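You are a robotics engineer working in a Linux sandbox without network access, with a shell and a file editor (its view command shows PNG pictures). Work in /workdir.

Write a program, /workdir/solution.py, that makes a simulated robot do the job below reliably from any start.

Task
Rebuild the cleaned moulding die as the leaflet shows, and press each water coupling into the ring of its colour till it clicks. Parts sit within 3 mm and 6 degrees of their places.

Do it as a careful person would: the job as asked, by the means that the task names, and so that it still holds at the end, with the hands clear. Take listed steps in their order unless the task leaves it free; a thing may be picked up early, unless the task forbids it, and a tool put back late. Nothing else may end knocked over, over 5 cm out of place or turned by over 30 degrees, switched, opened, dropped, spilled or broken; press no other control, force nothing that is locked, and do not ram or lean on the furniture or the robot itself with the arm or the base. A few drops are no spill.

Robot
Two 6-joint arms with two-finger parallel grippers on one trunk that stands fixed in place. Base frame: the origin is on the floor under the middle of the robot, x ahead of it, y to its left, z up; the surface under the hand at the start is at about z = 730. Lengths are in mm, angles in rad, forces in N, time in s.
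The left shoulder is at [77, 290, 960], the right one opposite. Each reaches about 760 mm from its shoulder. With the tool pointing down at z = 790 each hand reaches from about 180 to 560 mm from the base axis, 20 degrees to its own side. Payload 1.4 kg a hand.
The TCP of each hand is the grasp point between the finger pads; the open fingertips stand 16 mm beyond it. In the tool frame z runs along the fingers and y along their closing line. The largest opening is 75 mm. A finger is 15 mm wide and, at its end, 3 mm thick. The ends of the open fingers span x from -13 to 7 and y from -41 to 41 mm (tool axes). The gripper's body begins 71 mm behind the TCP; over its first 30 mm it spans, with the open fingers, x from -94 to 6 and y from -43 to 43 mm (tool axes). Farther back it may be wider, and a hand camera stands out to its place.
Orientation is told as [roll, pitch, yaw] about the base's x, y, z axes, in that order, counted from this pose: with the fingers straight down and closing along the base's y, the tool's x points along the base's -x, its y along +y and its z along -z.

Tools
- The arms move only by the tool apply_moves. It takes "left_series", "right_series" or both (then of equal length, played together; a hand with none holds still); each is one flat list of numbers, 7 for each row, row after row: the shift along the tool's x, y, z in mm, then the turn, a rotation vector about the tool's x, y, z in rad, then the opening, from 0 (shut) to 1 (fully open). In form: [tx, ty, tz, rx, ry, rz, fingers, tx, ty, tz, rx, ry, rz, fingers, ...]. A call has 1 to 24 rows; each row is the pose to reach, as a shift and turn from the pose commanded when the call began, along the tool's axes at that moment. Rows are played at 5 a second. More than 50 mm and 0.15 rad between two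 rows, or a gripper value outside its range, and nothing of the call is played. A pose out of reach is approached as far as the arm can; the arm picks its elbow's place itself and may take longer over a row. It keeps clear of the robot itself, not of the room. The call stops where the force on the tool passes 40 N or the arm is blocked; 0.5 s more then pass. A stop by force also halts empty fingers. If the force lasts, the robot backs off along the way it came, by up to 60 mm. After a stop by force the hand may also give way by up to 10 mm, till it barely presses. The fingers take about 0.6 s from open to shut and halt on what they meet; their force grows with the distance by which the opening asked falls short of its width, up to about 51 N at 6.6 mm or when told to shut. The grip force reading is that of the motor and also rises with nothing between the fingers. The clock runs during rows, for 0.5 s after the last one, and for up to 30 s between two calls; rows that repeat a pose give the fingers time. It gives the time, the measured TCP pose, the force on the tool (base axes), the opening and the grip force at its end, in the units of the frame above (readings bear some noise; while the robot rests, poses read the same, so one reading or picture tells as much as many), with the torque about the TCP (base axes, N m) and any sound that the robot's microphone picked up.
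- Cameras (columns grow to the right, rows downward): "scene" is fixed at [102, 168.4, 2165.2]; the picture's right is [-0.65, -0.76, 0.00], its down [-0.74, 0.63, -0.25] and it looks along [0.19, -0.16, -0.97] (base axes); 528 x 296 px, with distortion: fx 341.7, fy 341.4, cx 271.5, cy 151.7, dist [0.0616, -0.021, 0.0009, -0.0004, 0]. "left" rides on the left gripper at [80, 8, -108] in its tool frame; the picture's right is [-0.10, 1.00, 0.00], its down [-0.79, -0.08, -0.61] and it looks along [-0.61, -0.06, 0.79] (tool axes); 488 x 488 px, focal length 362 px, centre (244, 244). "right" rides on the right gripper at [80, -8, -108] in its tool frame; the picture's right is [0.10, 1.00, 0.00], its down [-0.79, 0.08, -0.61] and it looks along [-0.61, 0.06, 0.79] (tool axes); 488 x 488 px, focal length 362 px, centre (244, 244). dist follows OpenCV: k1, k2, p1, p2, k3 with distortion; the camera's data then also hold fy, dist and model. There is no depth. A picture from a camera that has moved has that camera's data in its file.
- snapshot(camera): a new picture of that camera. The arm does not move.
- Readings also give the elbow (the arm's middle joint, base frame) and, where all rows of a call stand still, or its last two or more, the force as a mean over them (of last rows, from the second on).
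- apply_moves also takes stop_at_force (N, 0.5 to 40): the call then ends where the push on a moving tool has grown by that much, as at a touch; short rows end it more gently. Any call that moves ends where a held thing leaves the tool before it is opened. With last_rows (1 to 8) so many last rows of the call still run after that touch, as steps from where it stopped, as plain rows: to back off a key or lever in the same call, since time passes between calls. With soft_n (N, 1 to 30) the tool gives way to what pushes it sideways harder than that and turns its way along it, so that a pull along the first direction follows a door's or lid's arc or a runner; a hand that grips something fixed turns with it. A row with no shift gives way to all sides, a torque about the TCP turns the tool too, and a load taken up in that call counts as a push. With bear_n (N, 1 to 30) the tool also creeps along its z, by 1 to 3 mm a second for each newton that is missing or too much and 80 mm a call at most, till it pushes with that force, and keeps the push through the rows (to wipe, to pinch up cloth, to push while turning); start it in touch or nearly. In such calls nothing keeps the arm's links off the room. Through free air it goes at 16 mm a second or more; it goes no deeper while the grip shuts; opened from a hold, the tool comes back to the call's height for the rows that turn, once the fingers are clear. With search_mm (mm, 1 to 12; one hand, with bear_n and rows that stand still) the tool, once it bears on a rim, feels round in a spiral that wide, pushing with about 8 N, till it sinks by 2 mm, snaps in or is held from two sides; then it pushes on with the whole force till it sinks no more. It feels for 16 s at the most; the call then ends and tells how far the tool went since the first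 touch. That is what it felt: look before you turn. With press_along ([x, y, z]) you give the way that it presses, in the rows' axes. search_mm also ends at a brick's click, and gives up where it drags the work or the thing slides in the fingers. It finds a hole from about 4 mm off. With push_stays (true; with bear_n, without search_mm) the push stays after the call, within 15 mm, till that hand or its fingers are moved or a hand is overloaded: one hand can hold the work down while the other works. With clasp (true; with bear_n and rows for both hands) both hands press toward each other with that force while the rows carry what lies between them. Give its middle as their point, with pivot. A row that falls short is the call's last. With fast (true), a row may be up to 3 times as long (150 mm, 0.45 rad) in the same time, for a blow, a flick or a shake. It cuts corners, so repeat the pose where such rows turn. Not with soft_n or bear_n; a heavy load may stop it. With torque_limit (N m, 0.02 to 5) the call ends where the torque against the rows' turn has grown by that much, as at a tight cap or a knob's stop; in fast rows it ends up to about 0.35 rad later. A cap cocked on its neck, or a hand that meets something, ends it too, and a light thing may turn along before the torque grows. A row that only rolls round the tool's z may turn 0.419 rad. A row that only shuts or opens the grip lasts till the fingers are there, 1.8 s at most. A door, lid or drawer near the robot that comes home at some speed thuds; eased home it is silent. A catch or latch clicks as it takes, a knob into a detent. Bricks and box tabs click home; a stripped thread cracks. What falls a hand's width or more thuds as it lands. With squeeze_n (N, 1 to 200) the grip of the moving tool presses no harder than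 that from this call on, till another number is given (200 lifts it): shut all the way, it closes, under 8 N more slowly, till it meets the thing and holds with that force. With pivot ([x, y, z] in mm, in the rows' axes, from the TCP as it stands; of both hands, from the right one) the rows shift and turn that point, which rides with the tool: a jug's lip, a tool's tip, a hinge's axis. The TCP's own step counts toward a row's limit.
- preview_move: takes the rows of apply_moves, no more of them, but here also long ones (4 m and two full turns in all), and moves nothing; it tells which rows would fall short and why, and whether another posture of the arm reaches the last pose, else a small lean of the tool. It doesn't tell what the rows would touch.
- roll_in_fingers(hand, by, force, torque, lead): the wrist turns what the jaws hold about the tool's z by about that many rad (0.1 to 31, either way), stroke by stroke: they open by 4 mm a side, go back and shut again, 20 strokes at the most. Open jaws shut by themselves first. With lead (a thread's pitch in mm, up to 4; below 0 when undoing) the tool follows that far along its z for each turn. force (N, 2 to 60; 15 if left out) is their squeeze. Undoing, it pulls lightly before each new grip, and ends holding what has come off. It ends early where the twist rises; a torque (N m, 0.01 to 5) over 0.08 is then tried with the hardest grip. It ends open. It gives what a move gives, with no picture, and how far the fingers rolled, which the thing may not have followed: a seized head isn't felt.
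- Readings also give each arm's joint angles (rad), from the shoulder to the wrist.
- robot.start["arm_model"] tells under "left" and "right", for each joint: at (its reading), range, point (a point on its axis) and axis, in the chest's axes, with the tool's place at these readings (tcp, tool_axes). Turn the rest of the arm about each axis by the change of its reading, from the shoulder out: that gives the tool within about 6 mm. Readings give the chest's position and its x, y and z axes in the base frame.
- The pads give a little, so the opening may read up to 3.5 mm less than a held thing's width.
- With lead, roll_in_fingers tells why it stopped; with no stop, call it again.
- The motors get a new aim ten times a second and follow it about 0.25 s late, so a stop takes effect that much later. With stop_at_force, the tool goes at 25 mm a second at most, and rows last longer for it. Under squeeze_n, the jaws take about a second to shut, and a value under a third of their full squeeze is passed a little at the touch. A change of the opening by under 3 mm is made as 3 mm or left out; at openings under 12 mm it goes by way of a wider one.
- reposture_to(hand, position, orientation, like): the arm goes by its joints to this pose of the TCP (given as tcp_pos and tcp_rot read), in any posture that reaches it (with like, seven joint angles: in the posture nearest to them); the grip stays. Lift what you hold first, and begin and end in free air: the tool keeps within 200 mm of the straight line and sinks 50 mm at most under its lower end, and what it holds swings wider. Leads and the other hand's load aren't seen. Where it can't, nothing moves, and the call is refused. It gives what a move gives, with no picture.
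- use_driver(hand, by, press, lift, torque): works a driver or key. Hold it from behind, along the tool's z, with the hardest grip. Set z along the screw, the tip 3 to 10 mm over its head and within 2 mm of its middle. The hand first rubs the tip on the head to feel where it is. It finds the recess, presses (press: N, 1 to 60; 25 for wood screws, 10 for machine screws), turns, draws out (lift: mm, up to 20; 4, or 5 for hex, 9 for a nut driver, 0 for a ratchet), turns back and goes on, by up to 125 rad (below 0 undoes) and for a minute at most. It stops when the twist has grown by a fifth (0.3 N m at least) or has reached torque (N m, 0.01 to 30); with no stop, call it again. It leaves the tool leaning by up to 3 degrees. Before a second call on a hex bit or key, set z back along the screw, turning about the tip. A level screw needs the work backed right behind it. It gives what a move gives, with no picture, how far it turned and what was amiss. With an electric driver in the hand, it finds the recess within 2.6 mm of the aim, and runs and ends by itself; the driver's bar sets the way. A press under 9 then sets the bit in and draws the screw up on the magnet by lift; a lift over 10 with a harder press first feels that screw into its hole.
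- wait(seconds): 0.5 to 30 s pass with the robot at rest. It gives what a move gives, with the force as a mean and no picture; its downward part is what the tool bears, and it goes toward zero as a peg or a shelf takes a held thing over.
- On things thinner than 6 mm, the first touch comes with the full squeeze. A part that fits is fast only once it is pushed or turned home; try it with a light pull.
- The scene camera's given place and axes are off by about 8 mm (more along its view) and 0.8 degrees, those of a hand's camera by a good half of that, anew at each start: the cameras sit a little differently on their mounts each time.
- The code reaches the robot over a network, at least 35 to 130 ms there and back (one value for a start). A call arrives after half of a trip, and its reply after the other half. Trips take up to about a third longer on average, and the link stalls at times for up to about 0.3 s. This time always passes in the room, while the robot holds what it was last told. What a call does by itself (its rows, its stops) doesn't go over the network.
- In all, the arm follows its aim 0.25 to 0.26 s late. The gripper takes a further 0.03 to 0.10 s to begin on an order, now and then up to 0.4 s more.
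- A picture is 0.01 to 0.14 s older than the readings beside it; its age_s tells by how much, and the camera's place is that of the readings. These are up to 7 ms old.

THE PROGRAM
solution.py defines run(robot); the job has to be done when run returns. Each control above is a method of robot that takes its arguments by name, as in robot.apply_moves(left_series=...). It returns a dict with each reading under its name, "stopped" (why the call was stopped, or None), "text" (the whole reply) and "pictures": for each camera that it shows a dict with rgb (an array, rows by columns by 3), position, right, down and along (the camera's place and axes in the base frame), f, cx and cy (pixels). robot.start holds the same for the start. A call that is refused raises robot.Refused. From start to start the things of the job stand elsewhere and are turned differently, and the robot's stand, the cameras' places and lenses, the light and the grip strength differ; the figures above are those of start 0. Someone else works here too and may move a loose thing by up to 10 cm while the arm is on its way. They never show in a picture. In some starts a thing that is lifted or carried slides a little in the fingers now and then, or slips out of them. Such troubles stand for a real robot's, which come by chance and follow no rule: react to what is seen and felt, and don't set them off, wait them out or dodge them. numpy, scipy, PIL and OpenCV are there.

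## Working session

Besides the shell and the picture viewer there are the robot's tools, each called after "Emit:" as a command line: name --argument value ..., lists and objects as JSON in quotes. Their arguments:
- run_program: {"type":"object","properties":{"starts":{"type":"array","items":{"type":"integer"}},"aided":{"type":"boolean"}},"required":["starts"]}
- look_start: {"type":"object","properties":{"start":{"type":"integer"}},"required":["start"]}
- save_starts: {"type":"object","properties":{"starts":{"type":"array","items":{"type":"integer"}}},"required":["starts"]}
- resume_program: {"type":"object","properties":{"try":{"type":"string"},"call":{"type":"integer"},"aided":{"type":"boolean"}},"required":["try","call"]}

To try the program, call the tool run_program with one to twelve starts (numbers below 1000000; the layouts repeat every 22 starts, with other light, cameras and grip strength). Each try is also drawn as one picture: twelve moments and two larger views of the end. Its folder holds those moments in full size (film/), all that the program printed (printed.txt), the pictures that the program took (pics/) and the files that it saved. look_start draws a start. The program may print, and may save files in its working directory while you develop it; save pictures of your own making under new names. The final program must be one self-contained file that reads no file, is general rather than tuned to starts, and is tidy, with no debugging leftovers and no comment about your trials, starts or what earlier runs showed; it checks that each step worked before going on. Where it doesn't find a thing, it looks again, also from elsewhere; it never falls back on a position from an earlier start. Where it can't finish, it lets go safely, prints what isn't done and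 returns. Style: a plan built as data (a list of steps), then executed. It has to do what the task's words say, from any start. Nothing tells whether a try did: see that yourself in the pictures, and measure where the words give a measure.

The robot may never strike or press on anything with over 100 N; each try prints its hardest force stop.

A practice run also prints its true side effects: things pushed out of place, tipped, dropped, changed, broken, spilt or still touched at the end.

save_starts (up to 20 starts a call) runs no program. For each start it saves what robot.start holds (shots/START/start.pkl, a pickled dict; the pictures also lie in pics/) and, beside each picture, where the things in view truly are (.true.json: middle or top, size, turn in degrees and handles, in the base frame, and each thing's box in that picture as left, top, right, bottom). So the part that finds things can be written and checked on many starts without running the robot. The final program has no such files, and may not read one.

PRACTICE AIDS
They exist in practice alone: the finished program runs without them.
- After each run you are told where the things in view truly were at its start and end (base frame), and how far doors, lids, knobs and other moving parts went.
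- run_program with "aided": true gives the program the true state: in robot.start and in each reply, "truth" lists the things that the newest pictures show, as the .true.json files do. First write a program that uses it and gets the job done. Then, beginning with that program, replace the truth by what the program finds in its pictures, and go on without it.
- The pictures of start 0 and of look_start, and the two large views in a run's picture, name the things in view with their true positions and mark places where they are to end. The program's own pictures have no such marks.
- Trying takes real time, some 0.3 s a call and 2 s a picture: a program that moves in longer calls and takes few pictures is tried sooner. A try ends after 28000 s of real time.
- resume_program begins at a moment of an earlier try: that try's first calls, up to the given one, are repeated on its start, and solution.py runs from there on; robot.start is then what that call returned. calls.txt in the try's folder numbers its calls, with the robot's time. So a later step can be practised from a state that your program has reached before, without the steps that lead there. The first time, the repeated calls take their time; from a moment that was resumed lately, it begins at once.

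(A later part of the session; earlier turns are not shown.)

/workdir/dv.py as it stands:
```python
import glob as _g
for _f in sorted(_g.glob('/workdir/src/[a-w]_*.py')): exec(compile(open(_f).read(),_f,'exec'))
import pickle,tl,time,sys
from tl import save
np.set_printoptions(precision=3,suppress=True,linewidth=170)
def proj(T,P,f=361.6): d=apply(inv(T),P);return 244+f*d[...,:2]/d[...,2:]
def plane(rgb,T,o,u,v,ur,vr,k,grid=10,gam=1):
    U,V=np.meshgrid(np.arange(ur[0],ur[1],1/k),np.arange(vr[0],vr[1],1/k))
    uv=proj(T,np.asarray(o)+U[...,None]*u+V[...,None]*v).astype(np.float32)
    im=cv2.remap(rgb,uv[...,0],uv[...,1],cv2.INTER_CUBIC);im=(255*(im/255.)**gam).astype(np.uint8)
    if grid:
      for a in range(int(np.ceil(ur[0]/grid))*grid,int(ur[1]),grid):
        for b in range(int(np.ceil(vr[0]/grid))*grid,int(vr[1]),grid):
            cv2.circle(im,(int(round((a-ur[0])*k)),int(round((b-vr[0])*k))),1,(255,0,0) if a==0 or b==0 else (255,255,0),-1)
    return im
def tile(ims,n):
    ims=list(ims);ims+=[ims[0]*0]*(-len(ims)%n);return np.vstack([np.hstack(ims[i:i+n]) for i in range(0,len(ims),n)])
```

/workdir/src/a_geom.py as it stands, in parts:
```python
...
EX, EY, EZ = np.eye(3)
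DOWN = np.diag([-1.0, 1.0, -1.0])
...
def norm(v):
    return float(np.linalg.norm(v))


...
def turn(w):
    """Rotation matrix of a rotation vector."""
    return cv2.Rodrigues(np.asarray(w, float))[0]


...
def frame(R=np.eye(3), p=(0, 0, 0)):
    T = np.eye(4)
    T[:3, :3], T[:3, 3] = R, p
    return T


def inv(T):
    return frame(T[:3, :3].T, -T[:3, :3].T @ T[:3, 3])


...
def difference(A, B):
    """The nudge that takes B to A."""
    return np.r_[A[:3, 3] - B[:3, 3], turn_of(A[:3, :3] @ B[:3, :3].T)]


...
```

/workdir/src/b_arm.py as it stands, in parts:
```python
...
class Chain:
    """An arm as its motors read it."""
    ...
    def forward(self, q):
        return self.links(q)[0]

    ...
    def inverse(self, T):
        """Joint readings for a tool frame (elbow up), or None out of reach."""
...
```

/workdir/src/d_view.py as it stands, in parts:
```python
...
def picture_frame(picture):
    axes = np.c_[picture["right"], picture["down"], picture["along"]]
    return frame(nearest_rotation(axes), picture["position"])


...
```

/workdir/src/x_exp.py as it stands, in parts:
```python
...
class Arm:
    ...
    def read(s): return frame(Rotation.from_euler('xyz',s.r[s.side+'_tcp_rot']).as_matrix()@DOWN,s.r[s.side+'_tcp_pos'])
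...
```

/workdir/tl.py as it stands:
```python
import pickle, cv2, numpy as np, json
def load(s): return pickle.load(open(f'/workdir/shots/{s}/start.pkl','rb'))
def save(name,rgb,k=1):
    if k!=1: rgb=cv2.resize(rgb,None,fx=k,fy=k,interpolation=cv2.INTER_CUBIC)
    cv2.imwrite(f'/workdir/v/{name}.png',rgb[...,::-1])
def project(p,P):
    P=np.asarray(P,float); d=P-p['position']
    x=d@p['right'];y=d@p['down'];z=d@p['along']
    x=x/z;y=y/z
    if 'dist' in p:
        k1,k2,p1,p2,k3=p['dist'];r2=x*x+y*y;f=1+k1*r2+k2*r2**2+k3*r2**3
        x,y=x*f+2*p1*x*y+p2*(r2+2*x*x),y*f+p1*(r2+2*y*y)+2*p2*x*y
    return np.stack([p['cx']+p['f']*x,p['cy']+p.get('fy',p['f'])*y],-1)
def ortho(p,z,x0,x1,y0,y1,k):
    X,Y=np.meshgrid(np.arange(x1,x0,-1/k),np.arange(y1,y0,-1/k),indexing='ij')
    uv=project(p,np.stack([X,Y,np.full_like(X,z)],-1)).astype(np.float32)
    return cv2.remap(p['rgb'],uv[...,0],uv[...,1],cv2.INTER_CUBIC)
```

Emit:
run_program --starts '[0,1,2,3]'

```text
start 0: the program ran to its end; ended at 269 s after 158 calls; force stops 0; side effects: none; picture: runs/007_start0/film.png
truly, at the start (base frame, mm): copper insert middle [328.0, 180.0, 753.0], turned -90.0 degrees; short core pin middle [446.0, 126.0, 754.0], turned 155.0 degrees; tall core pin middle [486.0, 362.0, 761.0], turned 138.0 degrees; steel insert middle [387.0, 381.0, 753.0], turned 103.0 degrees; tall core pin middle [523.0, 176.0, 761.0], turned -25.0 degrees; brass insert middle [541.0, 267.0, 753.0], turned 38.0 degrees; tall core pin middle [522.0, 208.0, 761.0], turned 151.0 degrees; thick guide pillar middle [507.0, -189.0, 774.0], turned -173.0 degrees; guide pillar middle [546.0, -145.0, 774.0], turned -105.0 degrees; guide pillar middle [576.0, -227.0, 766.0], turned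 -102.0 degrees; guide pillar middle [550.0, -429.0, 774.0], turned 8.0 degrees; lock block middle [323.0, -320.0, 753.0], turned -90.0 degrees; lock block middle [323.0, -380.0, 753.0], turned -90.0 degrees; sprue bush middle [323.0, -245.0, 754.0], turned -90.0 degrees; blue water coupling middle [576.0, -279.0, 739.0], turned -47.0 degrees; red water coupling middle [532.0, -275.0, 747.0], turned 126.0 degrees
truly, at the end (base frame, mm): copper insert middle [328.0, 180.0, 753.0], turned -90.0 degrees; steel insert middle [387.0, 381.0, 753.0], turned 103.0 degrees; brass insert middle [541.0, 267.0, 753.0], turned 38.0 degrees; thick guide pillar middle [507.0, -189.0, 774.0], turned -173.0 degrees; guide pillar middle [546.0, -145.0, 774.0], turned -105.0 degrees; guide pillar middle [576.0, -227.0, 766.0], turned -102.0 degrees; guide pillar middle [550.0, -429.0, 774.0], turned 8.0 degrees; lock block middle [323.0, -320.0, 753.0], turned -90.0 degrees; lock block middle [323.0, -380.0, 753.0], turned -90.0 degrees; sprue bush middle [323.0, -245.0, 754.0], turned -90.0 degrees; blue water coupling middle [576.0, -279.0, 739.0], turned -47.0 degrees; red water coupling middle [532.0, -275.0, 747.0], turned 126.0 degrees; red water coupling middle [453.0, -435.0, 746.0], turned -35.0 degrees; blue water coupling middle [463.0, -251.0, 746.0], turned -7.0 degrees; lens case middle [391.0, -597.0, 745.0], turned -90.0 degrees; die plate middle [428.0, -30.0, 755.0], turned -90.0 degrees
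.   ]
left 10 [ 0.803  0.327 -0.211  0.001  0.002 -0.003]
left 11 [ 1.422  0.454  0.55   0.     0.003 -0.001]
left 12 [ 0.717 -0.305 -0.356  0.002  0.     0.001]
left 13 [ 0.624 -0.099  0.131  0.    -0.001 -0.   ]
left 14 [ 0.326  0.805 -0.041 -0.     0.001  0.001]
left 15 [ 0.28   0.144 -0.648 -0.001  0.001  0.001]
left 16 [ 0.254 -0.281 -0.602  0.001 -0.002  0.001]
left 17 [-0.313 -0.55   0.016 -0.001 -0.     0.001]
left 18 [ 0.315  0.223  0.048  0.001  0.003 -0.   ]
left 19 [ 0.358  0.226 -0.209  0.001  0.     0.001]
left 20 [ 0.102 -0.395  0.348  0.001 -0.     0.001]
left 21 [-0.493 -0.551 -0.392  0.003  0.002 -0.   ]
left 22 [ 0.158  1.064 -1.054 -0.     0.002  0.003]
left 23 [ 0.028  0.002 -0.051 -0.    -0.001 -0.   ]
left 24 [ 0.284 -0.306  0.196 -0.     0.002  0.001]
left 25 [-1.01  -0.698 -0.058 -0.003 -0.001 -0.002]
left [ -0.01   0.     0.01   0.04   0.01  -0.05  -9.39 -24.06  -5.12   0.    -0.01   0.03  -6.38  -3.79   5.87  -0.01  -0.     0.  ]
right 0 [ 18.818 -33.293   7.467  -0.09    0.174   0.075]
right 1 [ 4.821 -1.999 -3.304  0.006 -0.013  0.002]
right 2 [ 0.624 -0.246 -3.616  0.008  0.009  0.011]
right 3 [ -7.879  -3.656 -14.978  -0.042   0.045   0.002]
right 4 [ 9.447 -4.079  1.294  0.021 -0.037  0.025]
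right 5 [ 4.922  2.214  7.838  0.003 -0.02   0.002]
right 6 [-0.166 -3.042  0.749  0.005  0.001  0.004]
right 7 [ 1.522  1.073  2.175 -0.003 -0.005 -0.009]
right 8 [ 0.305  4.465  1.796 -0.    -0.01  -0.004]
right 9 [ 0.401  1.837  1.558 -0.003 -0.003  0.004]
right 10 [-0.106  0.161  1.145  0.003 -0.002  0.   ]
right 11 [-9.848 -3.92  -8.243 -0.023  0.035 -0.002]
right 12 [-0.618  1.234 -1.643 -0.004  0.001 -0.001]
right 13 [-1.154 -0.673  1.457 -0.    -0.003 -0.002]
right 14 [ 2.099  0.405 -0.587  0.    -0.011 -0.006]
right 15 [ 0.583  1.981 -0.665  0.003  0.001  0.001]
right 16 [ 1.541  2.813  1.46  -0.002 -0.007 -0.001]
right 17 [ 0.056 -0.323 -0.005  0.    -0.001 -0.001]
right 18 [-7.764 -3.483 -9.862 -0.023  0.046  0.001]
right 19 [17.974 22.478 29.858  0.118 -0.107  0.   ]
right 20 [-0.139  1.117  3.09  -0.003 -0.004 -0.002]
right 21 [ 0.118  0.278 -1.113  0.004  0.002  0.001]
right 22 [ 0.32   2.089  3.008 -0.002 -0.008 -0.002]
right 23 [0.055 0.672 0.016 0.    0.008 0.   ]
right 24 [-0.958  0.943  0.16  -0.01   0.001  0.001]
right 25 [-0.343 -0.302  2.563  0.001 -0.007 -0.   ]
right [  0.01  -0.02  -0.02   0.19  -0.04  -0.03  48.36 -25.08 -13.02  -0.01   0.01   0.03   0.41   5.8    0.92  -0.     0.    -0.  ]
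t 207.17349791526794

start 1: the program ran to its end; ended at 256 s after 158 calls; force stops 0; side effects: none; picture: runs/007_start1/film.png
truly, at the start (base frame, mm): copper insert middle [539.0, 229.0, 753.0], turned 35.0 degrees; tall core pin middle [411.0, 361.0, 761.0], turned -29.0 degrees; steel insert middle [475.0, 376.0, 753.0], turned -156.0 degrees; short core pin middle [341.0, 388.0, 754.0], turned 11.0 degrees; tall core pin middle [452.0, 180.0, 761.0], turned -5.0 degrees; brass insert middle [328.0, 260.0, 753.0], turned -90.0 degrees; tall core pin middle [256.0, 398.0, 753.0], turned -88.0 degrees; thick guide pillar middle [488.0, -340.0, 775.0], turned -90.0 degrees; guide pillar middle [533.0, -55.0, 774.0], turned -96.0 degrees; guide pillar middle [567.0, -182.0, 766.0], turned -12.0 degrees; guide pillar middle [448.0, -383.0, 774.0], turned -118.0 degrees; lock block middle [536.0, -338.0, 753.0], turned 8.0 degrees; lock block middle [458.0, -441.0, 753.0], turned -53.0 degrees; sprue bush middle [567.0, -287.0, 745.0], turned 115.0 degrees; blue water coupling middle [551.0, -108.0, 746.0], turned -60.0 degrees; red water coupling middle [462.0, -198.0, 747.0], turned -75.0 degrees
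truly, at the end (base frame, mm): copper insert middle [539.0, 229.0, 753.0], turned 35.0 degrees; tall core pin middle [411.0, 361.0, 761.0], turned -29.0 degrees; steel insert middle [475.0, 376.0, 753.0], turned -156.0 degrees; brass insert middle [328.0, 260.0, 753.0], turned -90.0 degrees; tall core pin middle [256.0, 398.0, 753.0], turned -88.0 degrees; thick guide pillar middle [488.0, -340.0, 775.0], turned -90.0 degrees; guide pillar middle [533.0, -55.0, 774.0], turned -96.0 degrees; guide pillar middle [567.0, -182.0, 766.0], turned -12.0 degrees; guide pillar middle [448.0, -383.0, 774.0], turned -118.0 degrees; lock block middle [536.0, -338.0, 753.0], turned 8.0 degrees; lock block middle [458.0, -441.0, 753.0], turned -53.0 degrees; sprue bush middle [567.0, -287.0, 745.0], turned 115.0 degrees; blue water coupling middle [551.0, -108.0, 746.0], turned -60.0 degrees; red water coupling middle [462.0, -198.0, 747.0], turned -75.0 degrees; red water coupling middle [533.0, -399.0, 747.0], turned 180.0 degrees; blue water coupling middle [535.0, -189.0, 747.0], turned 4.0 degrees
0.842  0.356  0.594 -0.     0.003 -0.001]
left 10 [ 1.778  0.469  0.436 -0.003  0.005  0.001]
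left 11 [ 2.294  0.188  1.486 -0.003  0.011 -0.   ]
left 12 [-0.261 -0.079  0.606 -0.    -0.001 -0.001]
left 13 [ 1.347  0.393  0.103 -0.     0.001 -0.001]
left 14 [ 0.08   0.471 -0.14  -0.001 -0.001  0.001]
left 15 [ 0.971 -0.637  0.238  0.002  0.001  0.001]
left 16 [ 0.626  0.224 -0.574 -0.     0.     0.001]
left 17 [ 0.026 -0.245 -0.23   0.002  0.    -0.   ]
left 18 [ 0.137  0.294 -0.284 -0.    -0.001 -0.002]
left 19 [-0.979  0.104  0.191  0.002 -0.002  0.002]
left 20 [ 0.051 -1.464  0.457  0.    -0.     0.001]
left 21 [-1.106 -0.92   0.417  0.003 -0.001 -0.002]
left 22 [-1.899  0.872  0.215  0.    -0.004  0.003]
left 23 [-0.007 -0.164  0.484  0.001  0.002 -0.001]
left 24 [ 1.655 -0.541  1.211  0.001  0.003 -0.002]
left 25 [-3.123 -0.016  0.    -0.003 -0.007 -0.   ]
left [  0.    -0.    -0.    -0.03   0.02   0.01 -10.84   8.     2.98   0.    -0.    -0.01   0.74  -0.53  -1.38   0.    -0.01  -0.  ]
right 0 [-0.143  0.145 -1.98  -0.001  0.027  0.028]
right 1 [ 2.809 -2.575  0.471 -0.     0.006 -0.005]
right 2 [-2.035  0.021 -0.023 -0.003 -0.     0.002]
right 3 [ 1.467  2.307 -2.829 -0.001  0.003  0.001]
right 4 [ 0.16   0.177  0.618  0.     0.001 -0.002]
right 5 [-0.517  0.434  0.86  -0.001 -0.002  0.002]
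right 6 [-0.316 -0.754 -0.533  0.    -0.002 -0.   ]
right 7 [-0.635  0.067  0.438 -0.002  0.002  0.   ]
right 8 [ 0.709 -0.921 -0.245  0.001  0.001 -0.005]
right 9 [ 0.559  1.284  0.334 -0.002  0.004  0.003]
right 10 [ 1.562 -0.238 -0.787  0.002  0.002 -0.004]
right 11 [ 0.112 -0.299  0.225 -0.001  0.001  0.001]
right 12 [-1.36   0.443 -0.677 -0.    -0.001  0.   ]
right 13 [-0.175 -0.642  0.116 -0.002  0.002 -0.001]
right 14 [-0.499  0.572 -0.529  0.     0.     0.002]
right 15 [0.165 0.347 0.379 0.001 0.003 0.   ]
right 16 [ 0.036 -0.201  0.235  0.002  0.002 -0.003]
right 17 [-0.471 -0.153 -0.463 -0.001 -0.002 -0.003]
right 18 [1.543 0.225 0.722 0.001 0.006 0.001]
right 19 [ 0.33   0.236  0.031  0.     0.001 -0.001]
right 20 [ 0.274 -0.182  0.45  -0.001 -0.001 -0.002]
right 21 [ 0.     0.27   0.487 -0.002  0.    -0.002]
right 22 [-0.421  0.317 -0.845  0.001  0.003 -0.   ]
right 23 [-0.424 -0.202  0.067  0.     0.002  0.001]
right 24 [ 0.483  0.218  0.073 -0.    -0.001 -0.   ]
right 25 [-0.191 -0.75   0.533 -0.    -0.    -0.003]
right [-0.   -0.    0.    0.01 -0.03 -0.04 -5.87  7.8  -0.35 -0.   -0.01 -0.01 -3.87 -2.89  4.24 -0.    0.   -0.  ]
t 198.50865721702576

start 2: the program ran to its end; ended at 268 s after 158 calls; force stops 0; side effects: none; picture: runs/007_start2/film.png
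truly, at the start (base frame, mm): copper insert middle [278.0, 230.0, 753.0], turned -90.0 degrees; short core pin middle [307.0, 423.0, 754.0], turned -50.0 degrees; steel insert middle [482.0, 415.0, 753.0], turned 45.0 degrees; short core pin middle [235.0, 408.0, 754.0], turned -12.0 degrees; tall core pin middle [397.0, 433.0, 761.0], turned -12.0 degrees; brass insert middle [493.0, 227.0, 753.0], turned -164.0 degrees; short core pin middle [391.0, 201.0, 754.0], turned 152.0 degrees; tall core pin middle [362.0, 468.0, 736.0], turned 0.0 degrees; thick guide pillar middle [407.0, -248.0, 774.0], turned 53.0 degrees; guide pillar middle [503.0, -285.0, 774.0], turned -70.0 degrees; guide pillar middle [475.0, -157.0, 774.0], turned 0.0 degrees; guide pillar middle [473.0, -384.0, 774.0], turned 162.0 degrees; lock block middle [273.0, -270.0, 753.0], turned -90.0 degrees; lock block middle [507.0, -346.0, 753.0], turned -90.0 degrees; sprue bush middle [273.0, -195.0, 754.0], turned -90.0 degrees; blue water coupling middle [494.0, -243.0, 747.0], turned -6.0 degrees
truly, at the end (base frame, mm): copper insert middle [278.0, 230.0, 753.0], turned -90.0 degrees; short core pin middle [307.0, 423.0, 754.0], turned -50.0 degrees; tall core pin middle [499.0, 309.0, 761.0], turned -154.0 degrees; steel insert middle [482.0, 415.0, 753.0], turned 45.0 degrees; short core pin middle [235.0, 408.0, 754.0], turned -12.0 degrees; tall core pin middle [397.0, 433.0, 761.0], turned -12.0 degrees; brass insert middle [493.0, 227.0, 753.0], turned -164.0 degrees; short core pin middle [391.0, 201.0, 754.0], turned 152.0 degrees; tall core pin middle [362.0, 468.0, 736.0], turned 0.0 degrees; thick guide pillar middle [407.0, -248.0, 774.0], turned 53.0 degrees; guide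 pillar middle [503.0, -285.0, 774.0], turned -70.0 degrees; guide pillar middle [475.0, -157.0, 774.0], turned 0.0 degrees; guide pillar middle [473.0, -384.0, 774.0], turned 162.0 degrees; lock block middle [273.0, -270.0, 753.0], turned -90.0 degrees; lock block middle [507.0, -346.0, 753.0], turned -90.0 degrees; sprue bush middle [273.0, -195.0, 754.0], turned -90.0 degrees
    0.001]
left 9 [ 1.148 -0.157  0.578  0.001  0.005  0.003]
left 10 [ 0.253 -0.143  0.833 -0.001  0.003 -0.001]
left 11 [ 1.015  0.397  0.703 -0.002  0.006  0.003]
left 12 [ 0.502  0.482  0.3    0.005 -0.     0.   ]
left 13 [ 0.724  0.361 -0.166  0.     0.002  0.001]
left 14 [ 0.401  0.676 -0.105 -0.     0.001 -0.001]
left 15 [-0.049 -0.66   0.06  -0.003  0.    -0.   ]
left 16 [ 0.159  0.153 -0.359 -0.001 -0.001  0.001]
left 17 [ 0.564 -0.284 -0.204 -0.001 -0.001  0.001]
left 18 [ 0.077  0.241  0.565  0.    -0.    -0.002]
left 19 [-0.099 -0.153 -0.478 -0.     0.002  0.002]
left 20 [ 1.161 -0.523  0.258  0.002 -0.001 -0.   ]
left 21 [-1.076 -0.943 -1.369 -0.003  0.001  0.   ]
left 22 [-1.362 -0.57   0.216 -0.002 -0.003 -0.002]
left 23 [-0.064 -0.447  0.44   0.     0.002 -0.   ]
left 24 [ 0.757 -0.429  0.166  0.001  0.001 -0.001]
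left 25 [-1.794 -0.35   0.191 -0.    -0.004 -0.   ]
left [ 0.01  0.01 -0.   -0.06 -0.03  0.04 -6.01 31.81  1.64  0.   -0.02 -0.02  0.91  5.27 -4.58 -0.   -0.01 -0.  ]
right 0 [-11.362  19.239  -9.77   -0.015  -0.045   0.035]
right 1 [ 3.615  0.138  0.859 -0.009  0.018 -0.006]
right 2 [-2.973  0.245 -1.285 -0.006 -0.001  0.005]
right 3 [ 0.918 -0.897 -0.419  0.001 -0.004  0.   ]
right 4 [ 1.538 -0.773  0.942  0.002  0.003  0.   ]
right 5 [-0.288  0.116  0.695 -0.001 -0.     0.001]
right 6 [-0.388  0.542 -0.2    0.     0.001 -0.001]
right 7 [-0.468 -0.277  0.489 -0.002 -0.001 -0.002]
right 8 [ 0.964  0.013 -0.546  0.003  0.001  0.002]
right 9 [ 0.066 -0.048  1.067 -0.001 -0.001  0.003]
right 10 [ 0.123 -0.132 -0.082  0.     0.     0.   ]
right 11 [-0.369  0.391 -0.3   -0.002  0.002 -0.001]
right 12 [-0.691  0.517 -0.24   0.    -0.002  0.002]
right 13 [-0.585  0.391  0.468  0.003 -0.001  0.001]
right 14 [ 0.627  0.174 -0.526  0.    -0.002 -0.003]
right 15 [-0.014 -0.179  0.171 -0.001  0.     0.001]
nodie right 16
right 17 [-0.279 -0.163 -0.769 -0.     0.001 -0.004]
right 18 [ 0.785 -0.212  0.857  0.003  0.001  0.001]
right 19 [ 0.201  0.102  0.046 -0.002 -0.001 -0.001]
right 20 [ 0.237 -0.243  0.156  0.    -0.001 -0.002]
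right 21 [-0.251  0.306  0.789 -0.001  0.001 -0.002]
right 22 [-0.172  0.197 -0.324  0.001  0.001 -0.001]
right 23 [-0.001 -0.16  -0.322 -0.002  0.001 -0.   ]
right 24 [ 0.285  0.534  1.44  -0.002  0.001 -0.003]
right 25 [-0.362  0.116 -0.028 -0.    -0.002 -0.001]
right [ -0.01   0.01   0.01  -0.04   0.    -0.08 -21.1   30.57   2.4   -0.01  -0.02  -0.03   6.61  -0.32   3.72   0.    -0.    -0.  ]
t 199.87106561660767

start 3: the program ran to its end; ended at 248 s after 158 calls; force stops 0; side effects: none; picture: runs/007_start3/film.png
truly, at the start (base frame, mm): copper insert middle [328.0, 130.0, 753.0], turned -90.0 degrees; short core pin middle [448.0, 289.0, 754.0], turned -55.0 degrees; tall core pin middle [424.0, 123.0, 761.0], turned 131.0 degrees; steel insert middle [328.0, 290.0, 753.0], turned -90.0 degrees; short core pin middle [395.0, 348.0, 746.0], turned 157.0 degrees; tall core pin middle [585.0, 215.0, 736.0], turned -96.0 degrees; brass insert middle [448.0, 336.0, 753.0], turned 8.0 degrees; short core pin middle [482.0, 105.0, 754.0], turned 148.0 degrees; tall core pin middle [565.0, 294.0, 753.0], turned -137.0 degrees; thick guide pillar middle [537.0, -225.0, 774.0], turned 109.0 degrees; guide pillar middle [449.0, -347.0, 774.0], turned -62.0 degrees; guide pillar middle [605.0, -87.0, 740.0], turned -88.0 degrees; guide pillar middle [531.0, -443.0, 774.0], turned -128.0 degrees; lock block middle [441.0, -408.0, 753.0], turned 10.0 degrees; lock block middle [457.0, -509.0, 750.0], turned -148.0 degrees; sprue bush middle [465.0, -301.0, 756.0], turned 13.0 degrees
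truly, at the end (base frame, mm): copper insert middle [328.0, 130.0, 753.0], turned -90.0 degrees; tall core pin middle [424.0, 123.0, 761.0], turned 131.0 degrees; steel insert middle [328.0, 290.0, 753.0], turned -90.0 degrees; short core pin middle [395.0, 348.0, 746.0], turned 157.0 degrees; tall core pin middle [585.0, 215.0, 736.0], turned -96.0 degrees; brass insert middle [448.0, 336.0, 753.0], turned 8.0 degrees; tall core pin middle [565.0, 294.0, 753.0], turned -137.0 degrees; thick guide pillar middle [537.0, -225.0, 774.0], turned 109.0 degrees; guide pillar middle [449.0, -347.0, 774.0], turned -62.0 degrees; guide pillar middle [605.0, -87.0, 740.0], turned -88.0 degrees; guide pillar middle [531.0, -443.0, 774.0], turned -128.0 degrees; lock block middle [441.0, -408.0, 753.0], turned 10.0 degrees; lock block middle [457.0, -509.0, 750.0], turned -148.0 degrees; sprue bush middle [465.0, -301.0, 756.0], turned 13.0 degrees; blue water coupling middle [573.0, -286.0, 738.0], turned 131.0 degrees; red water coupling middle [408.0, -290.0, 758.0], turned -90.0 degrees
 0.095  0.034 -0.     0.002  0.002]
left 10 [ 0.364 -0.077  0.66   0.001 -0.001 -0.001]
left 11 [0.984 1.046 0.858 0.001 0.003 0.001]
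left 12 [ 0.862 -0.321 -0.613  0.003 -0.     0.003]
left 13 [ 0.405  0.674 -0.724 -0.003 -0.003  0.001]
left 14 [ 0.295 -0.166 -0.381  0.     0.    -0.001]
left 15 [ 0.748 -0.828  0.231  0.001  0.001  0.001]
left 16 [ 0.234 -0.25  -0.663  0.002 -0.001 -0.   ]
left 17 [-0.239  0.091 -0.244 -0.     0.001 -0.002]
left 18 [ 0.118  0.557  0.415 -0.001  0.001 -0.   ]
left 19 [-0.599 -0.109 -0.23  -0.002 -0.003 -0.001]
left 20 [ 1.398 -1.543 -1.222 -0.002  0.003 -0.001]
left 21 [-1.015 -0.827  0.457  0.001 -0.003 -0.003]
left 22 [-0.805 -0.53   0.465  0.004 -0.001 -0.002]
left 23 [-0.017  0.309 -0.395 -0.001  0.001  0.001]
left 24 [ 0.048  0.024 -0.367  0.     0.    -0.   ]
left 25 [-2.126 -0.87   0.794  0.001 -0.005 -0.003]
left [-0.01  0.    0.01 -0.   -0.03 -0.04  1.   -5.12  0.33  0.   -0.01  0.03  1.08 -2.42 -2.98  0.01  0.01  0.  ]
right 0 [ 4.033  6.469  4.033  0.053 -0.065  0.032]
right 1 [-1.213  2.713 -3.773  0.003 -0.009 -0.   ]
right 2 [-3.536 -2.166  1.063  0.     0.     0.004]
right 3 [ 0.822 -0.239  0.656 -0.006  0.004 -0.003]
right 4 [-0.562  0.207 -0.63   0.002 -0.004 -0.005]
right 5 [-0.504 -0.13   0.359  0.001 -0.001  0.002]
right 6 [-0.003 -1.263 -0.189 -0.    -0.001  0.001]
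right 7 [-0.266  0.893  0.696 -0.003  0.003 -0.002]
right 8 [ 0.173 -0.46  -1.905  0.006 -0.002 -0.002]
right 9 [ 1.189  1.959  0.892 -0.004  0.007  0.002]
right 10 [ 0.047 -0.377  0.01   0.001 -0.001  0.002]
right 11 [ 0.279 -0.222  0.979 -0.003  0.004 -0.002]
right 12 [-0.333  0.162 -0.289 -0.001 -0.002 -0.001]
right 13 [-0.756 -0.222  0.235 -0.001  0.     0.   ]
right 14 [ 0.274  0.756 -0.671  0.001 -0.001  0.002]
right 15 [-0.349  0.563  0.366  0.001 -0.001  0.002]
right 16 [-0.314  0.706 -0.838  0.002 -0.003 -0.001]
right 17 [ 0.79  -0.32  -0.948  0.002 -0.001 -0.001]
right 18 [ 0.956 -0.43   0.698  0.001  0.005  0.   ]
right 19 [ 0.134 -0.437  0.177 -0.     0.002  0.   ]
right 20 [-1.251 -0.305 -0.671  0.003 -0.007 -0.001]
right 21 [ 0.504  0.503  0.968 -0.001 -0.001 -0.003]
right 22 [-0.711  0.368 -0.886  0.001 -0.004 -0.   ]
right 23 [-0.087 -1.519  0.59   0.005  0.001  0.003]
right 24 [ 1.033 -0.407  0.282 -0.001  0.002  0.003]
right 25 [-0.06   0.841  0.547 -0.    -0.002 -0.001]
right [  0.01  -0.01   0.01  -0.09  -0.01  -0.     0.69  -5.2    2.5   -0.01  -0.01   0.02  -1.11  -0.15 -10.13  -0.01  -0.    -0.  ]
t 189.20480298995972
```

```bash
cd /workdir; ls runs; tail -n 60 runs/007_start0/printed.txt
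```

```text
002_start1
003_start0
004_start0
005_start0
006_start0
007_start0
007_start1
007_start2
007_start3
left 0 [11.269 50.197 -6.026  0.048  0.005 -0.047]
left 1 [8.444 0.484 3.814 0.017 0.012 0.003]
left 2 [-1.183  0.446  2.263  0.008  0.003 -0.003]
left 3 [-1.565 -1.097 -0.313 -0.002 -0.007  0.   ]
left 4 [ 0.929  1.296  0.378 -0.004  0.001  0.001]
left 5 [-0.218  0.427  0.208  0.    -0.002 -0.001]
left 6 [ 0.945  0.852 -0.184 -0.001 -0.001  0.001]
left 7 [ 0.737  0.349  1.013 -0.003  0.004  0.001]
left 8 [-1.413  0.438 -1.259  0.    -0.001 -0.   ]
left 9 [ 0.309 -0.158  0.688 -0.001  0.002 -0.   ]
left 10 [ 0.803  0.327 -0.211  0.001  0.002 -0.003]
left 11 [ 1.422  0.454  0.55   0.     0.003 -0.001]
left 12 [ 0.717 -0.305 -0.356  0.002  0.     0.001]
left 13 [ 0.624 -0.099  0.131  0.    -0.001 -0.   ]
left 14 [ 0.326  0.805 -0.041 -0.     0.001  0.001]
left 15 [ 0.28   0.144 -0.648 -0.001  0.001  0.001]
left 16 [ 0.254 -0.281 -0.602  0.001 -0.002  0.001]
left 17 [-0.313 -0.55   0.016 -0.001 -0.     0.001]
left 18 [ 0.315  0.223  0.048  0.001  0.003 -0.   ]
left 19 [ 0.358  0.226 -0.209  0.001  0.     0.001]
left 20 [ 0.102 -0.395  0.348  0.001 -0.     0.001]
left 21 [-0.493 -0.551 -0.392  0.003  0.002 -0.   ]
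left 22 [ 0.158  1.064 -1.054 -0.     0.002  0.003]
left 23 [ 0.028  0.002 -0.051 -0.    -0.001 -0.   ]
left 24 [ 0.284 -0.306  0.196 -0.     0.002  0.001]
left 25 [-1.01  -0.698 -0.058 -0.003 -0.001 -0.002]
left [ -0.01   0.     0.01   0.04   0.01  -0.05  -9.39 -24.06  -5.12   0.    -0.01   0.03  -6.38  -3.79   5.87  -0.01  -0.     0.  ]
right 0 [ 18.818 -33.293   7.467  -0.09    0.174   0.075]
right 1 [ 4.821 -1.999 -3.304  0.006 -0.013  0.002]
right 2 [ 0.624 -0.246 -3.616  0.008  0.009  0.011]
right 3 [ -7.879  -3.656 -14.978  -0.042   0.045   0.002]
right 4 [ 9.447 -4.079  1.294  0.021 -0.037  0.025]
right 5 [ 4.922  2.214  7.838  0.003 -0.02   0.002]
right 6 [-0.166 -3.042  0.749  0.005  0.001  0.004]
right 7 [ 1.522  1.073  2.175 -0.003 -0.005 -0.009]
right 8 [ 0.305  4.465  1.796 -0.    -0.01  -0.004]
right 9 [ 0.401  1.837  1.558 -0.003 -0.003  0.004]
right 10 [-0.106  0.161  1.145  0.003 -0.002  0.   ]
right 11 [-9.848 -3.92  -8.243 -0.023  0.035 -0.002]
right 12 [-0.618  1.234 -1.643 -0.004  0.001 -0.001]
right 13 [-1.154 -0.673  1.457 -0.    -0.003 -0.002]
right 14 [ 2.099  0.405 -0.587  0.    -0.011 -0.006]
right 15 [ 0.583  1.981 -0.665  0.003  0.001  0.001]
right 16 [ 1.541  2.813  1.46  -0.002 -0.007 -0.001]
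right 17 [ 0.056 -0.323 -0.005  0.    -0.001 -0.001]
right 18 [-7.764 -3.483 -9.862 -0.023  0.046  0.001]
right 19 [17.974 22.478 29.858  0.118 -0.107  0.   ]
right 20 [-0.139  1.117  3.09  -0.003 -0.004 -0.002]
right 21 [ 0.118  0.278 -1.113  0.004  0.002  0.001]
right 22 [ 0.32   2.089  3.008 -0.002 -0.008 -0.002]
right 23 [0.055 0.672 0.016 0.    0.008 0.   ]
right 24 [-0.958  0.943  0.16  -0.01   0.001  0.001]
right 25 [-0.343 -0.302  2.563  0.001 -0.007 -0.   ]
right [  0.01  -0.02  -0.02   0.19  -0.04  -0.03  48.36 -25.08 -13.02  -0.01   0.01   0.03   0.41   5.8    0.92  -0.     0.    -0.  ]
t 207.17349791526794
```

```bash
cd /workdir && cat > cal5.py <<'E'
exec(open('dv.py').read())
rd=lambda r,s:frame(Rotation.from_euler('xyz',r[s+'_tcp_rot']).as_matrix()@DOWN,r[s+'_tcp_pos'])
DIE={0:(428,-30),1:None}
D=pickle.load(open('runs/007_start0/cal.pkl','rb'));st=D['start']
W=frame(p=[428,-30,773])
for side in ('right',):
    c=Chain(st,side);mount=inv(rd(st,side))@picture_frame(st['pictures'][side])
    for i,l in enumerate([l for l in D['log'] if l['side']==side]):
        if l['cov'] is None: continue
        T1=rd(l['r1'],side);T2=rd(l['r2'],side)
        true=W@l['fit']@inv(mount);qt=c.inverse(true)
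        print(i,l['q'],'dq',qt-l['q'],'tcp',difference(true,T1),'|%.1f %.1f %.1f'%(norm(difference(T2,T1)[:3]),norm(difference(l['given']@inv(mount),T1)[:3]),norm(difference(c.forward(l['q']),T1)[:3])))
E
python3 cal5.py
```

```text
0 [0.721 0.187 1.546 1.187 1.662 0.38 ] dq [-0.073  0.121 -0.1    0.165 -0.048 -0.097] tcp [  0.6   -24.859 -10.758  -0.093   0.172   0.031] |0.1 1.1 0.4
1 [1.044 0.761 0.913 1.408 2.059 1.401] dq [-0.087  0.126 -0.157  0.178 -0.039 -0.12 ] tcp [ 15.782 -36.837 -14.994  -0.146   0.144   0.02 ] |0.0 0.8 0.8
2 [0.972 0.021 2.11  0.471 2.044 0.873] dq [-0.109  0.105 -0.052  0.095 -0.093 -0.138] tcp [ 10.945 -30.482 -29.814  -0.146   0.145   0.044] |0.0 1.2 0.4
3 [ 0.452  0.815  0.826  1.227  1.311 -0.569] dq [-0.034  0.194 -0.23   0.293 -0.027 -0.065] tcp [-22.052 -25.723 -32.013  -0.086   0.225   0.033] |3.1 2.1 0.8
4 [ 0.689 -0.105  2.241  0.202  1.644 -0.403] dq [-0.091  0.131 -0.064  0.125 -0.092 -0.095] tcp [  4.721 -24.537 -38.506  -0.109   0.159   0.042] |3.8 3.1 0.5
5 [0.609 0.684 0.941 1.307 1.593 0.19 ] dq [-0.045  0.208 -0.305  0.288 -0.037 -0.075] tcp [ -2.537 -21.336 -11.431  -0.081   0.175   0.035] |0.1 1.0 0.4
6 [0.665 0.007 2.091 0.414 1.655 0.951] dq [-0.084  0.144 -0.112  0.153 -0.082 -0.099] tcp [  6.018 -21.553 -29.583  -0.094   0.166   0.042] |0.1 1.2 0.7
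7 [ 0.641  0.323  1.52   0.827  1.494 -0.25 ] dq [-0.059  0.123 -0.123  0.198 -0.051 -0.082] tcp [ -2.162 -24.709 -21.614  -0.094   0.167   0.038] |0.0 1.7 0.8
8 [ 0.367  0.363  1.257  1.283  1.468 -0.475] dq [-0.032  0.151 -0.171  0.213 -0.036 -0.062] tcp [ -7.322 -11.623 -11.314  -0.041   0.183   0.034] |0.1 1.6 0.3
9 [ 0.846  0.67   0.969  1.295  1.67  -0.379] dq [-0.066  0.122 -0.15   0.218 -0.041 -0.094] tcp [  2.111 -34.923 -12.985  -0.123   0.158   0.031] |0.1 2.4 0.3
10 [0.915 0.506 1.147 1.36  2.007 0.78 ] dq [-0.081  0.111 -0.108  0.154 -0.045 -0.112] tcp [  8.654 -32.449 -14.013  -0.13    0.162   0.024] |0.1 0.6 0.5
11 [ 0.429  0.836  0.869  1.232  1.332 -0.225] dq [-0.031  0.218 -0.293  0.321 -0.029 -0.062] tcp [-19.66  -21.837 -22.123  -0.071   0.221   0.03 ] |1.9 2.1 0.6
12 [0.386 0.028 1.941 0.707 1.424 0.478] dq [-0.041  0.157 -0.123  0.168 -0.051 -0.068] tcp [ -4.203 -10.433 -20.872  -0.045   0.186   0.043] |3.0 2.7 0.4
13 [0.853 0.766 0.855 1.351 1.925 1.105] dq [-0.071  0.192 -0.284  0.256 -0.045 -0.1  ] tcp [  7.406 -31.736 -16.497  -0.119   0.161   0.028] |0.1 0.6 0.6
14 [0.998 0.826 0.824 1.384 1.972 0.887] dq [-0.078  0.151 -0.211  0.215 -0.036 -0.105] tcp [ 13.494 -36.05  -14.012  -0.142   0.139   0.021] |0.1 0.9 1.2
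15 [ 0.881  0.274  1.553  1.021  1.953 -0.145] dq [-0.079  0.089 -0.052  0.131 -0.055 -0.113] tcp [  4.845 -32.083 -18.575  -0.132   0.161   0.034] |0.0 2.0 0.5
16 [ 0.209 -0.045  1.803  1.031  1.367 -0.614] dq [-0.023  0.139 -0.096  0.15  -0.036 -0.054] tcp [ -7.373  -4.673 -16.654  -0.015   0.181   0.035] |0.1 1.9 0.2
17 [ 0.463  0.028  2.129  0.361  1.339 -0.188] dq [-0.057  0.14  -0.11   0.172 -0.058 -0.078] tcp [ -3.01  -16.906 -25.704  -0.065   0.17    0.038] |0.2 1.9 0.5Traceback (most recent call last):
  File "/workdir/cal5.py", line 12, in <module>
    print(i,l['q'],'dq',qt-l['q'],'tcp',difference(true,T1),'|%.1f %.1f %.1f'%(norm(difference(T2,T1)[:3]),norm(difference(l['given']@inv(mount),T1)[:3]),norm(difference(c.forward(l['q']),T1)[:3])))
                        ~~^~~~~~~
TypeError: unsupported operand type(s) for -: 'NoneType' and 'float'
```

```bash
cd /workdir && cat > cal5.py <<'E'
exec(open('dv.py').read())
rd=lambda r,s:frame(Rotation.from_euler('xyz',r[s+'_tcp_rot']).as_matrix()@DOWN,r[s+'_tcp_pos'])
D=pickle.load(open('runs/007_start0/cal.pkl','rb'));st=D['start']
W=frame(p=[428,-30,773])
for side in ('right',):
    c=Chain(st,side);mount=inv(rd(st,side))@picture_frame(st['pictures'][side]);t=None
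    for i,l in enumerate([l for l in D['log'] if l['side']==side]):
        if l['cov'] is None: continue
        T1=rd(l['r1'],side);T2=rd(l['r2'],side)
        true=W@l['fit']@inv(mount);d=difference(true,T1);A=turn(EZ*l['q'][0])
        print(i,l['q'],'q-qc',((l['q']-l['qc'])*1000).round(),'err',(d[:3]@A).round(),d[3:]@A,'|%.1f'%(norm(difference(T2,T1)[:3])),l['r1']['right_wrist_force'],round(l['r1']['time']-(t or 0),1));t=l['r2']['time']
E
python3 cal5.py
```

```text
0 [0.721 0.187 1.546 1.187 1.662 0.38 ] q-qc [ 2. -2.  1. 11. -3.  0.] err [-16. -19. -11.] [0.043 0.191 0.031] |0.1 [-1.1, -0.4, -0.1] 136.1
1 [1.044 0.761 0.913 1.408 2.059 1.401] q-qc [ -3.  -8.  -5.   1. -12. -10.] err [-24. -32. -15.] [0.051 0.199 0.02 ] |0.0 [0.0, 0.0, 0.4] 2.9
2 [0.972 0.021 2.11  0.471 2.044 0.873] q-qc [ 4.  7. -3.  5. 12.  6.] err [-19. -26. -30.] [0.038 0.202 0.044] |0.0 [1.2, 1.7, -0.2] 3.2
3 [ 0.452  0.815  0.826  1.227  1.311 -0.569] q-qc [   2.   -8.   21. -180.    6.   -0.] err [-31. -14. -32.] [0.021 0.24  0.033] |3.1 [-3.7, -1.0, -2.3] 3.7
4 [ 0.689 -0.105  2.241  0.202  1.644 -0.403] q-qc [ -1.   4. -15.   9.  -1.  -5.] err [-12. -22. -39.] [0.017 0.193 0.042] |3.8 [1.1, 0.8, 0.2] 3.8
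5 [0.609 0.684 0.941 1.307 1.593 0.19 ] q-qc [  4. -15.  22. -44.  -5.  -3.] err [-14. -16. -11.] [0.034 0.19  0.035] |0.1 [-1.9, -1.8, -0.9] 3.7
6 [0.665 0.007 2.091 0.414 1.655 0.951] q-qc [ -4.  17. -11.  10.  -0.  -7.] err [ -9. -21. -30.] [0.029 0.189 0.042] |0.1 [1.4, 1.1, 0.7] 3.5
7 [ 0.641  0.323  1.52   0.827  1.494 -0.25 ] q-qc [ 1. -8.  2. -0.  2.  5.] err [-17. -19. -22.] [0.024 0.19  0.038] |0.0 [1.0, -0.2, 0.1] 3.6
8 [ 0.367  0.363  1.257  1.283  1.468 -0.475] q-qc [-0. -7.  4. -2.  2.  1.] err [-11.  -8. -11.] [0.028 0.185 0.034] |0.1 [-1.8, -0.8, -0.3] 2.4
9 [ 0.846  0.67   0.969  1.295  1.67  -0.379] q-qc [ 1. -7. -4.  3. -7. -1.] err [-25. -25. -13.] [0.037 0.197 0.031] |0.1 [-0.2, -0.6, 1.0] 2.6
10 [0.915 0.506 1.147 1.36  2.007 0.78 ] q-qc [ -3.  12.  -5.   3. -11.  -7.] err [-20. -27. -14.] [0.049 0.202 0.024] |0.1 [1.3, 0.9, 0.3] 3.4
11 [ 0.429  0.836  0.869  1.232  1.332 -0.225] q-qc [  -1.  -22.   45. -118.    7.    3.] err [-27. -12. -22.] [0.027 0.23  0.03 ] |1.9 [-2.8, -1.8, -1.5] 3.1
12 [0.386 0.028 1.941 0.707 1.424 0.478] q-qc [  3.   6. -14.   7.  -7.  -7.] err [ -8.  -8. -21.] [0.028 0.189 0.043] |3.0 [1.9, 1.0, 0.5] 3.6
13 [0.853 0.766 0.855 1.351 1.925 1.105] q-qc [ -1. -17.  22. -16.  -6.  -3.] err [-19. -26. -16.] [0.043 0.196 0.028] |0.1 [-0.8, -1.7, -0.8] 3.6
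14 [0.998 0.826 0.824 1.384 1.972 0.887] q-qc [ -3.  -8.   2. -88.  -9.   5.] err [-23. -31. -14.] [0.04  0.195 0.021] |0.1 [-0.4, -1.1, -0.5] 2.7
15 [ 0.881  0.274  1.553  1.021  1.953 -0.145] q-qc [ 3.  9. -5.  6.  3.  5.] err [-22. -24. -19.] [0.04  0.204 0.034] |0.0 [0.9, 0.1, 0.7] 3.4
16 [ 0.209 -0.045  1.803  1.031  1.367 -0.614] q-qc [ 0. 11. -4. -8.  5.  5.] err [ -8.  -3. -17.] [0.023 0.18  0.035] |0.1 [0.5, 0.1, 1.2] 3.0
17 [ 0.463  0.028  2.129  0.361  1.339 -0.188] q-qc [-2. -8. -4.  2.  5. -6.] err [-10. -14. -26.] [0.018 0.181 0.038] |0.2 [0.6, 0.0, 1.1] 3.1
18 [0.391 0.838 0.796 1.208 1.3   0.735] q-qc [   7.  -31.   35. -223.   -0.   -2.] err [-19. -11. -29.] [0.027 0.235 0.036] |2.7 [-5.0, -1.8, -2.5] 3.9
19 [0.925 0.07  1.744 0.841 1.902 0.517] q-qc [ -5.  15. -20.  29.  -5.   3.] err [ 16. -28.  22.] [0.015 0.042 0.036] |2.2 [1.4, 1.3, 0.7] 3.6
20 [ 0.569  0.464  1.419  1.03   1.593 -0.112] q-qc [  2. -14.  14.  -5.   6.   2.] err [-15. -15. -11.] [0.032 0.19  0.034] |0.2 [-1.4, -0.9, -0.7] 3.2
21 [ 0.714 -0.108  2.023  0.642  1.562 -0.272] q-qc [ -6.   9. -11.  18.   7.   7.] err [-17. -21. -28.] [0.028 0.19  0.037] |0.1 [1.0, 0.6, 1.1] 3.1
22 [ 0.127  0.311  1.531  1.023  1.166 -0.923] q-qc [-1.  1. -5.  1.  6. -3.] err [ -9.  -1. -14.] [0.022 0.174 0.033] |0.1 [-0.9, 0.2, -0.1] 3.3
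23 [0.745 0.15  1.644 1.124 1.794 0.883] q-qc [-3. 12. -9.  7. -8. -3.] err [-15. -22. -14.] [0.046 0.191 0.03 ] |0.1 [0.1, 0.5, 0.4] 5.1
24 [1.126 0.522 1.122 1.335 1.974 0.239] q-qc [-6. -8.  6. -3. -6.  5.] err [-30. -29. -13.] [0.046 0.204 0.023] |0.0 [-0.5, -1.8, -0.9] 3.6
25 [0.428 0.426 1.492 1.002 1.316 0.271] q-qc [  1. -11.   5.  -1.   8. -16.] err [ -8. -11.  -6.] [0.033 0.18  0.032] |0.1 [0.0, -0.1, -0.3] 3.5
```

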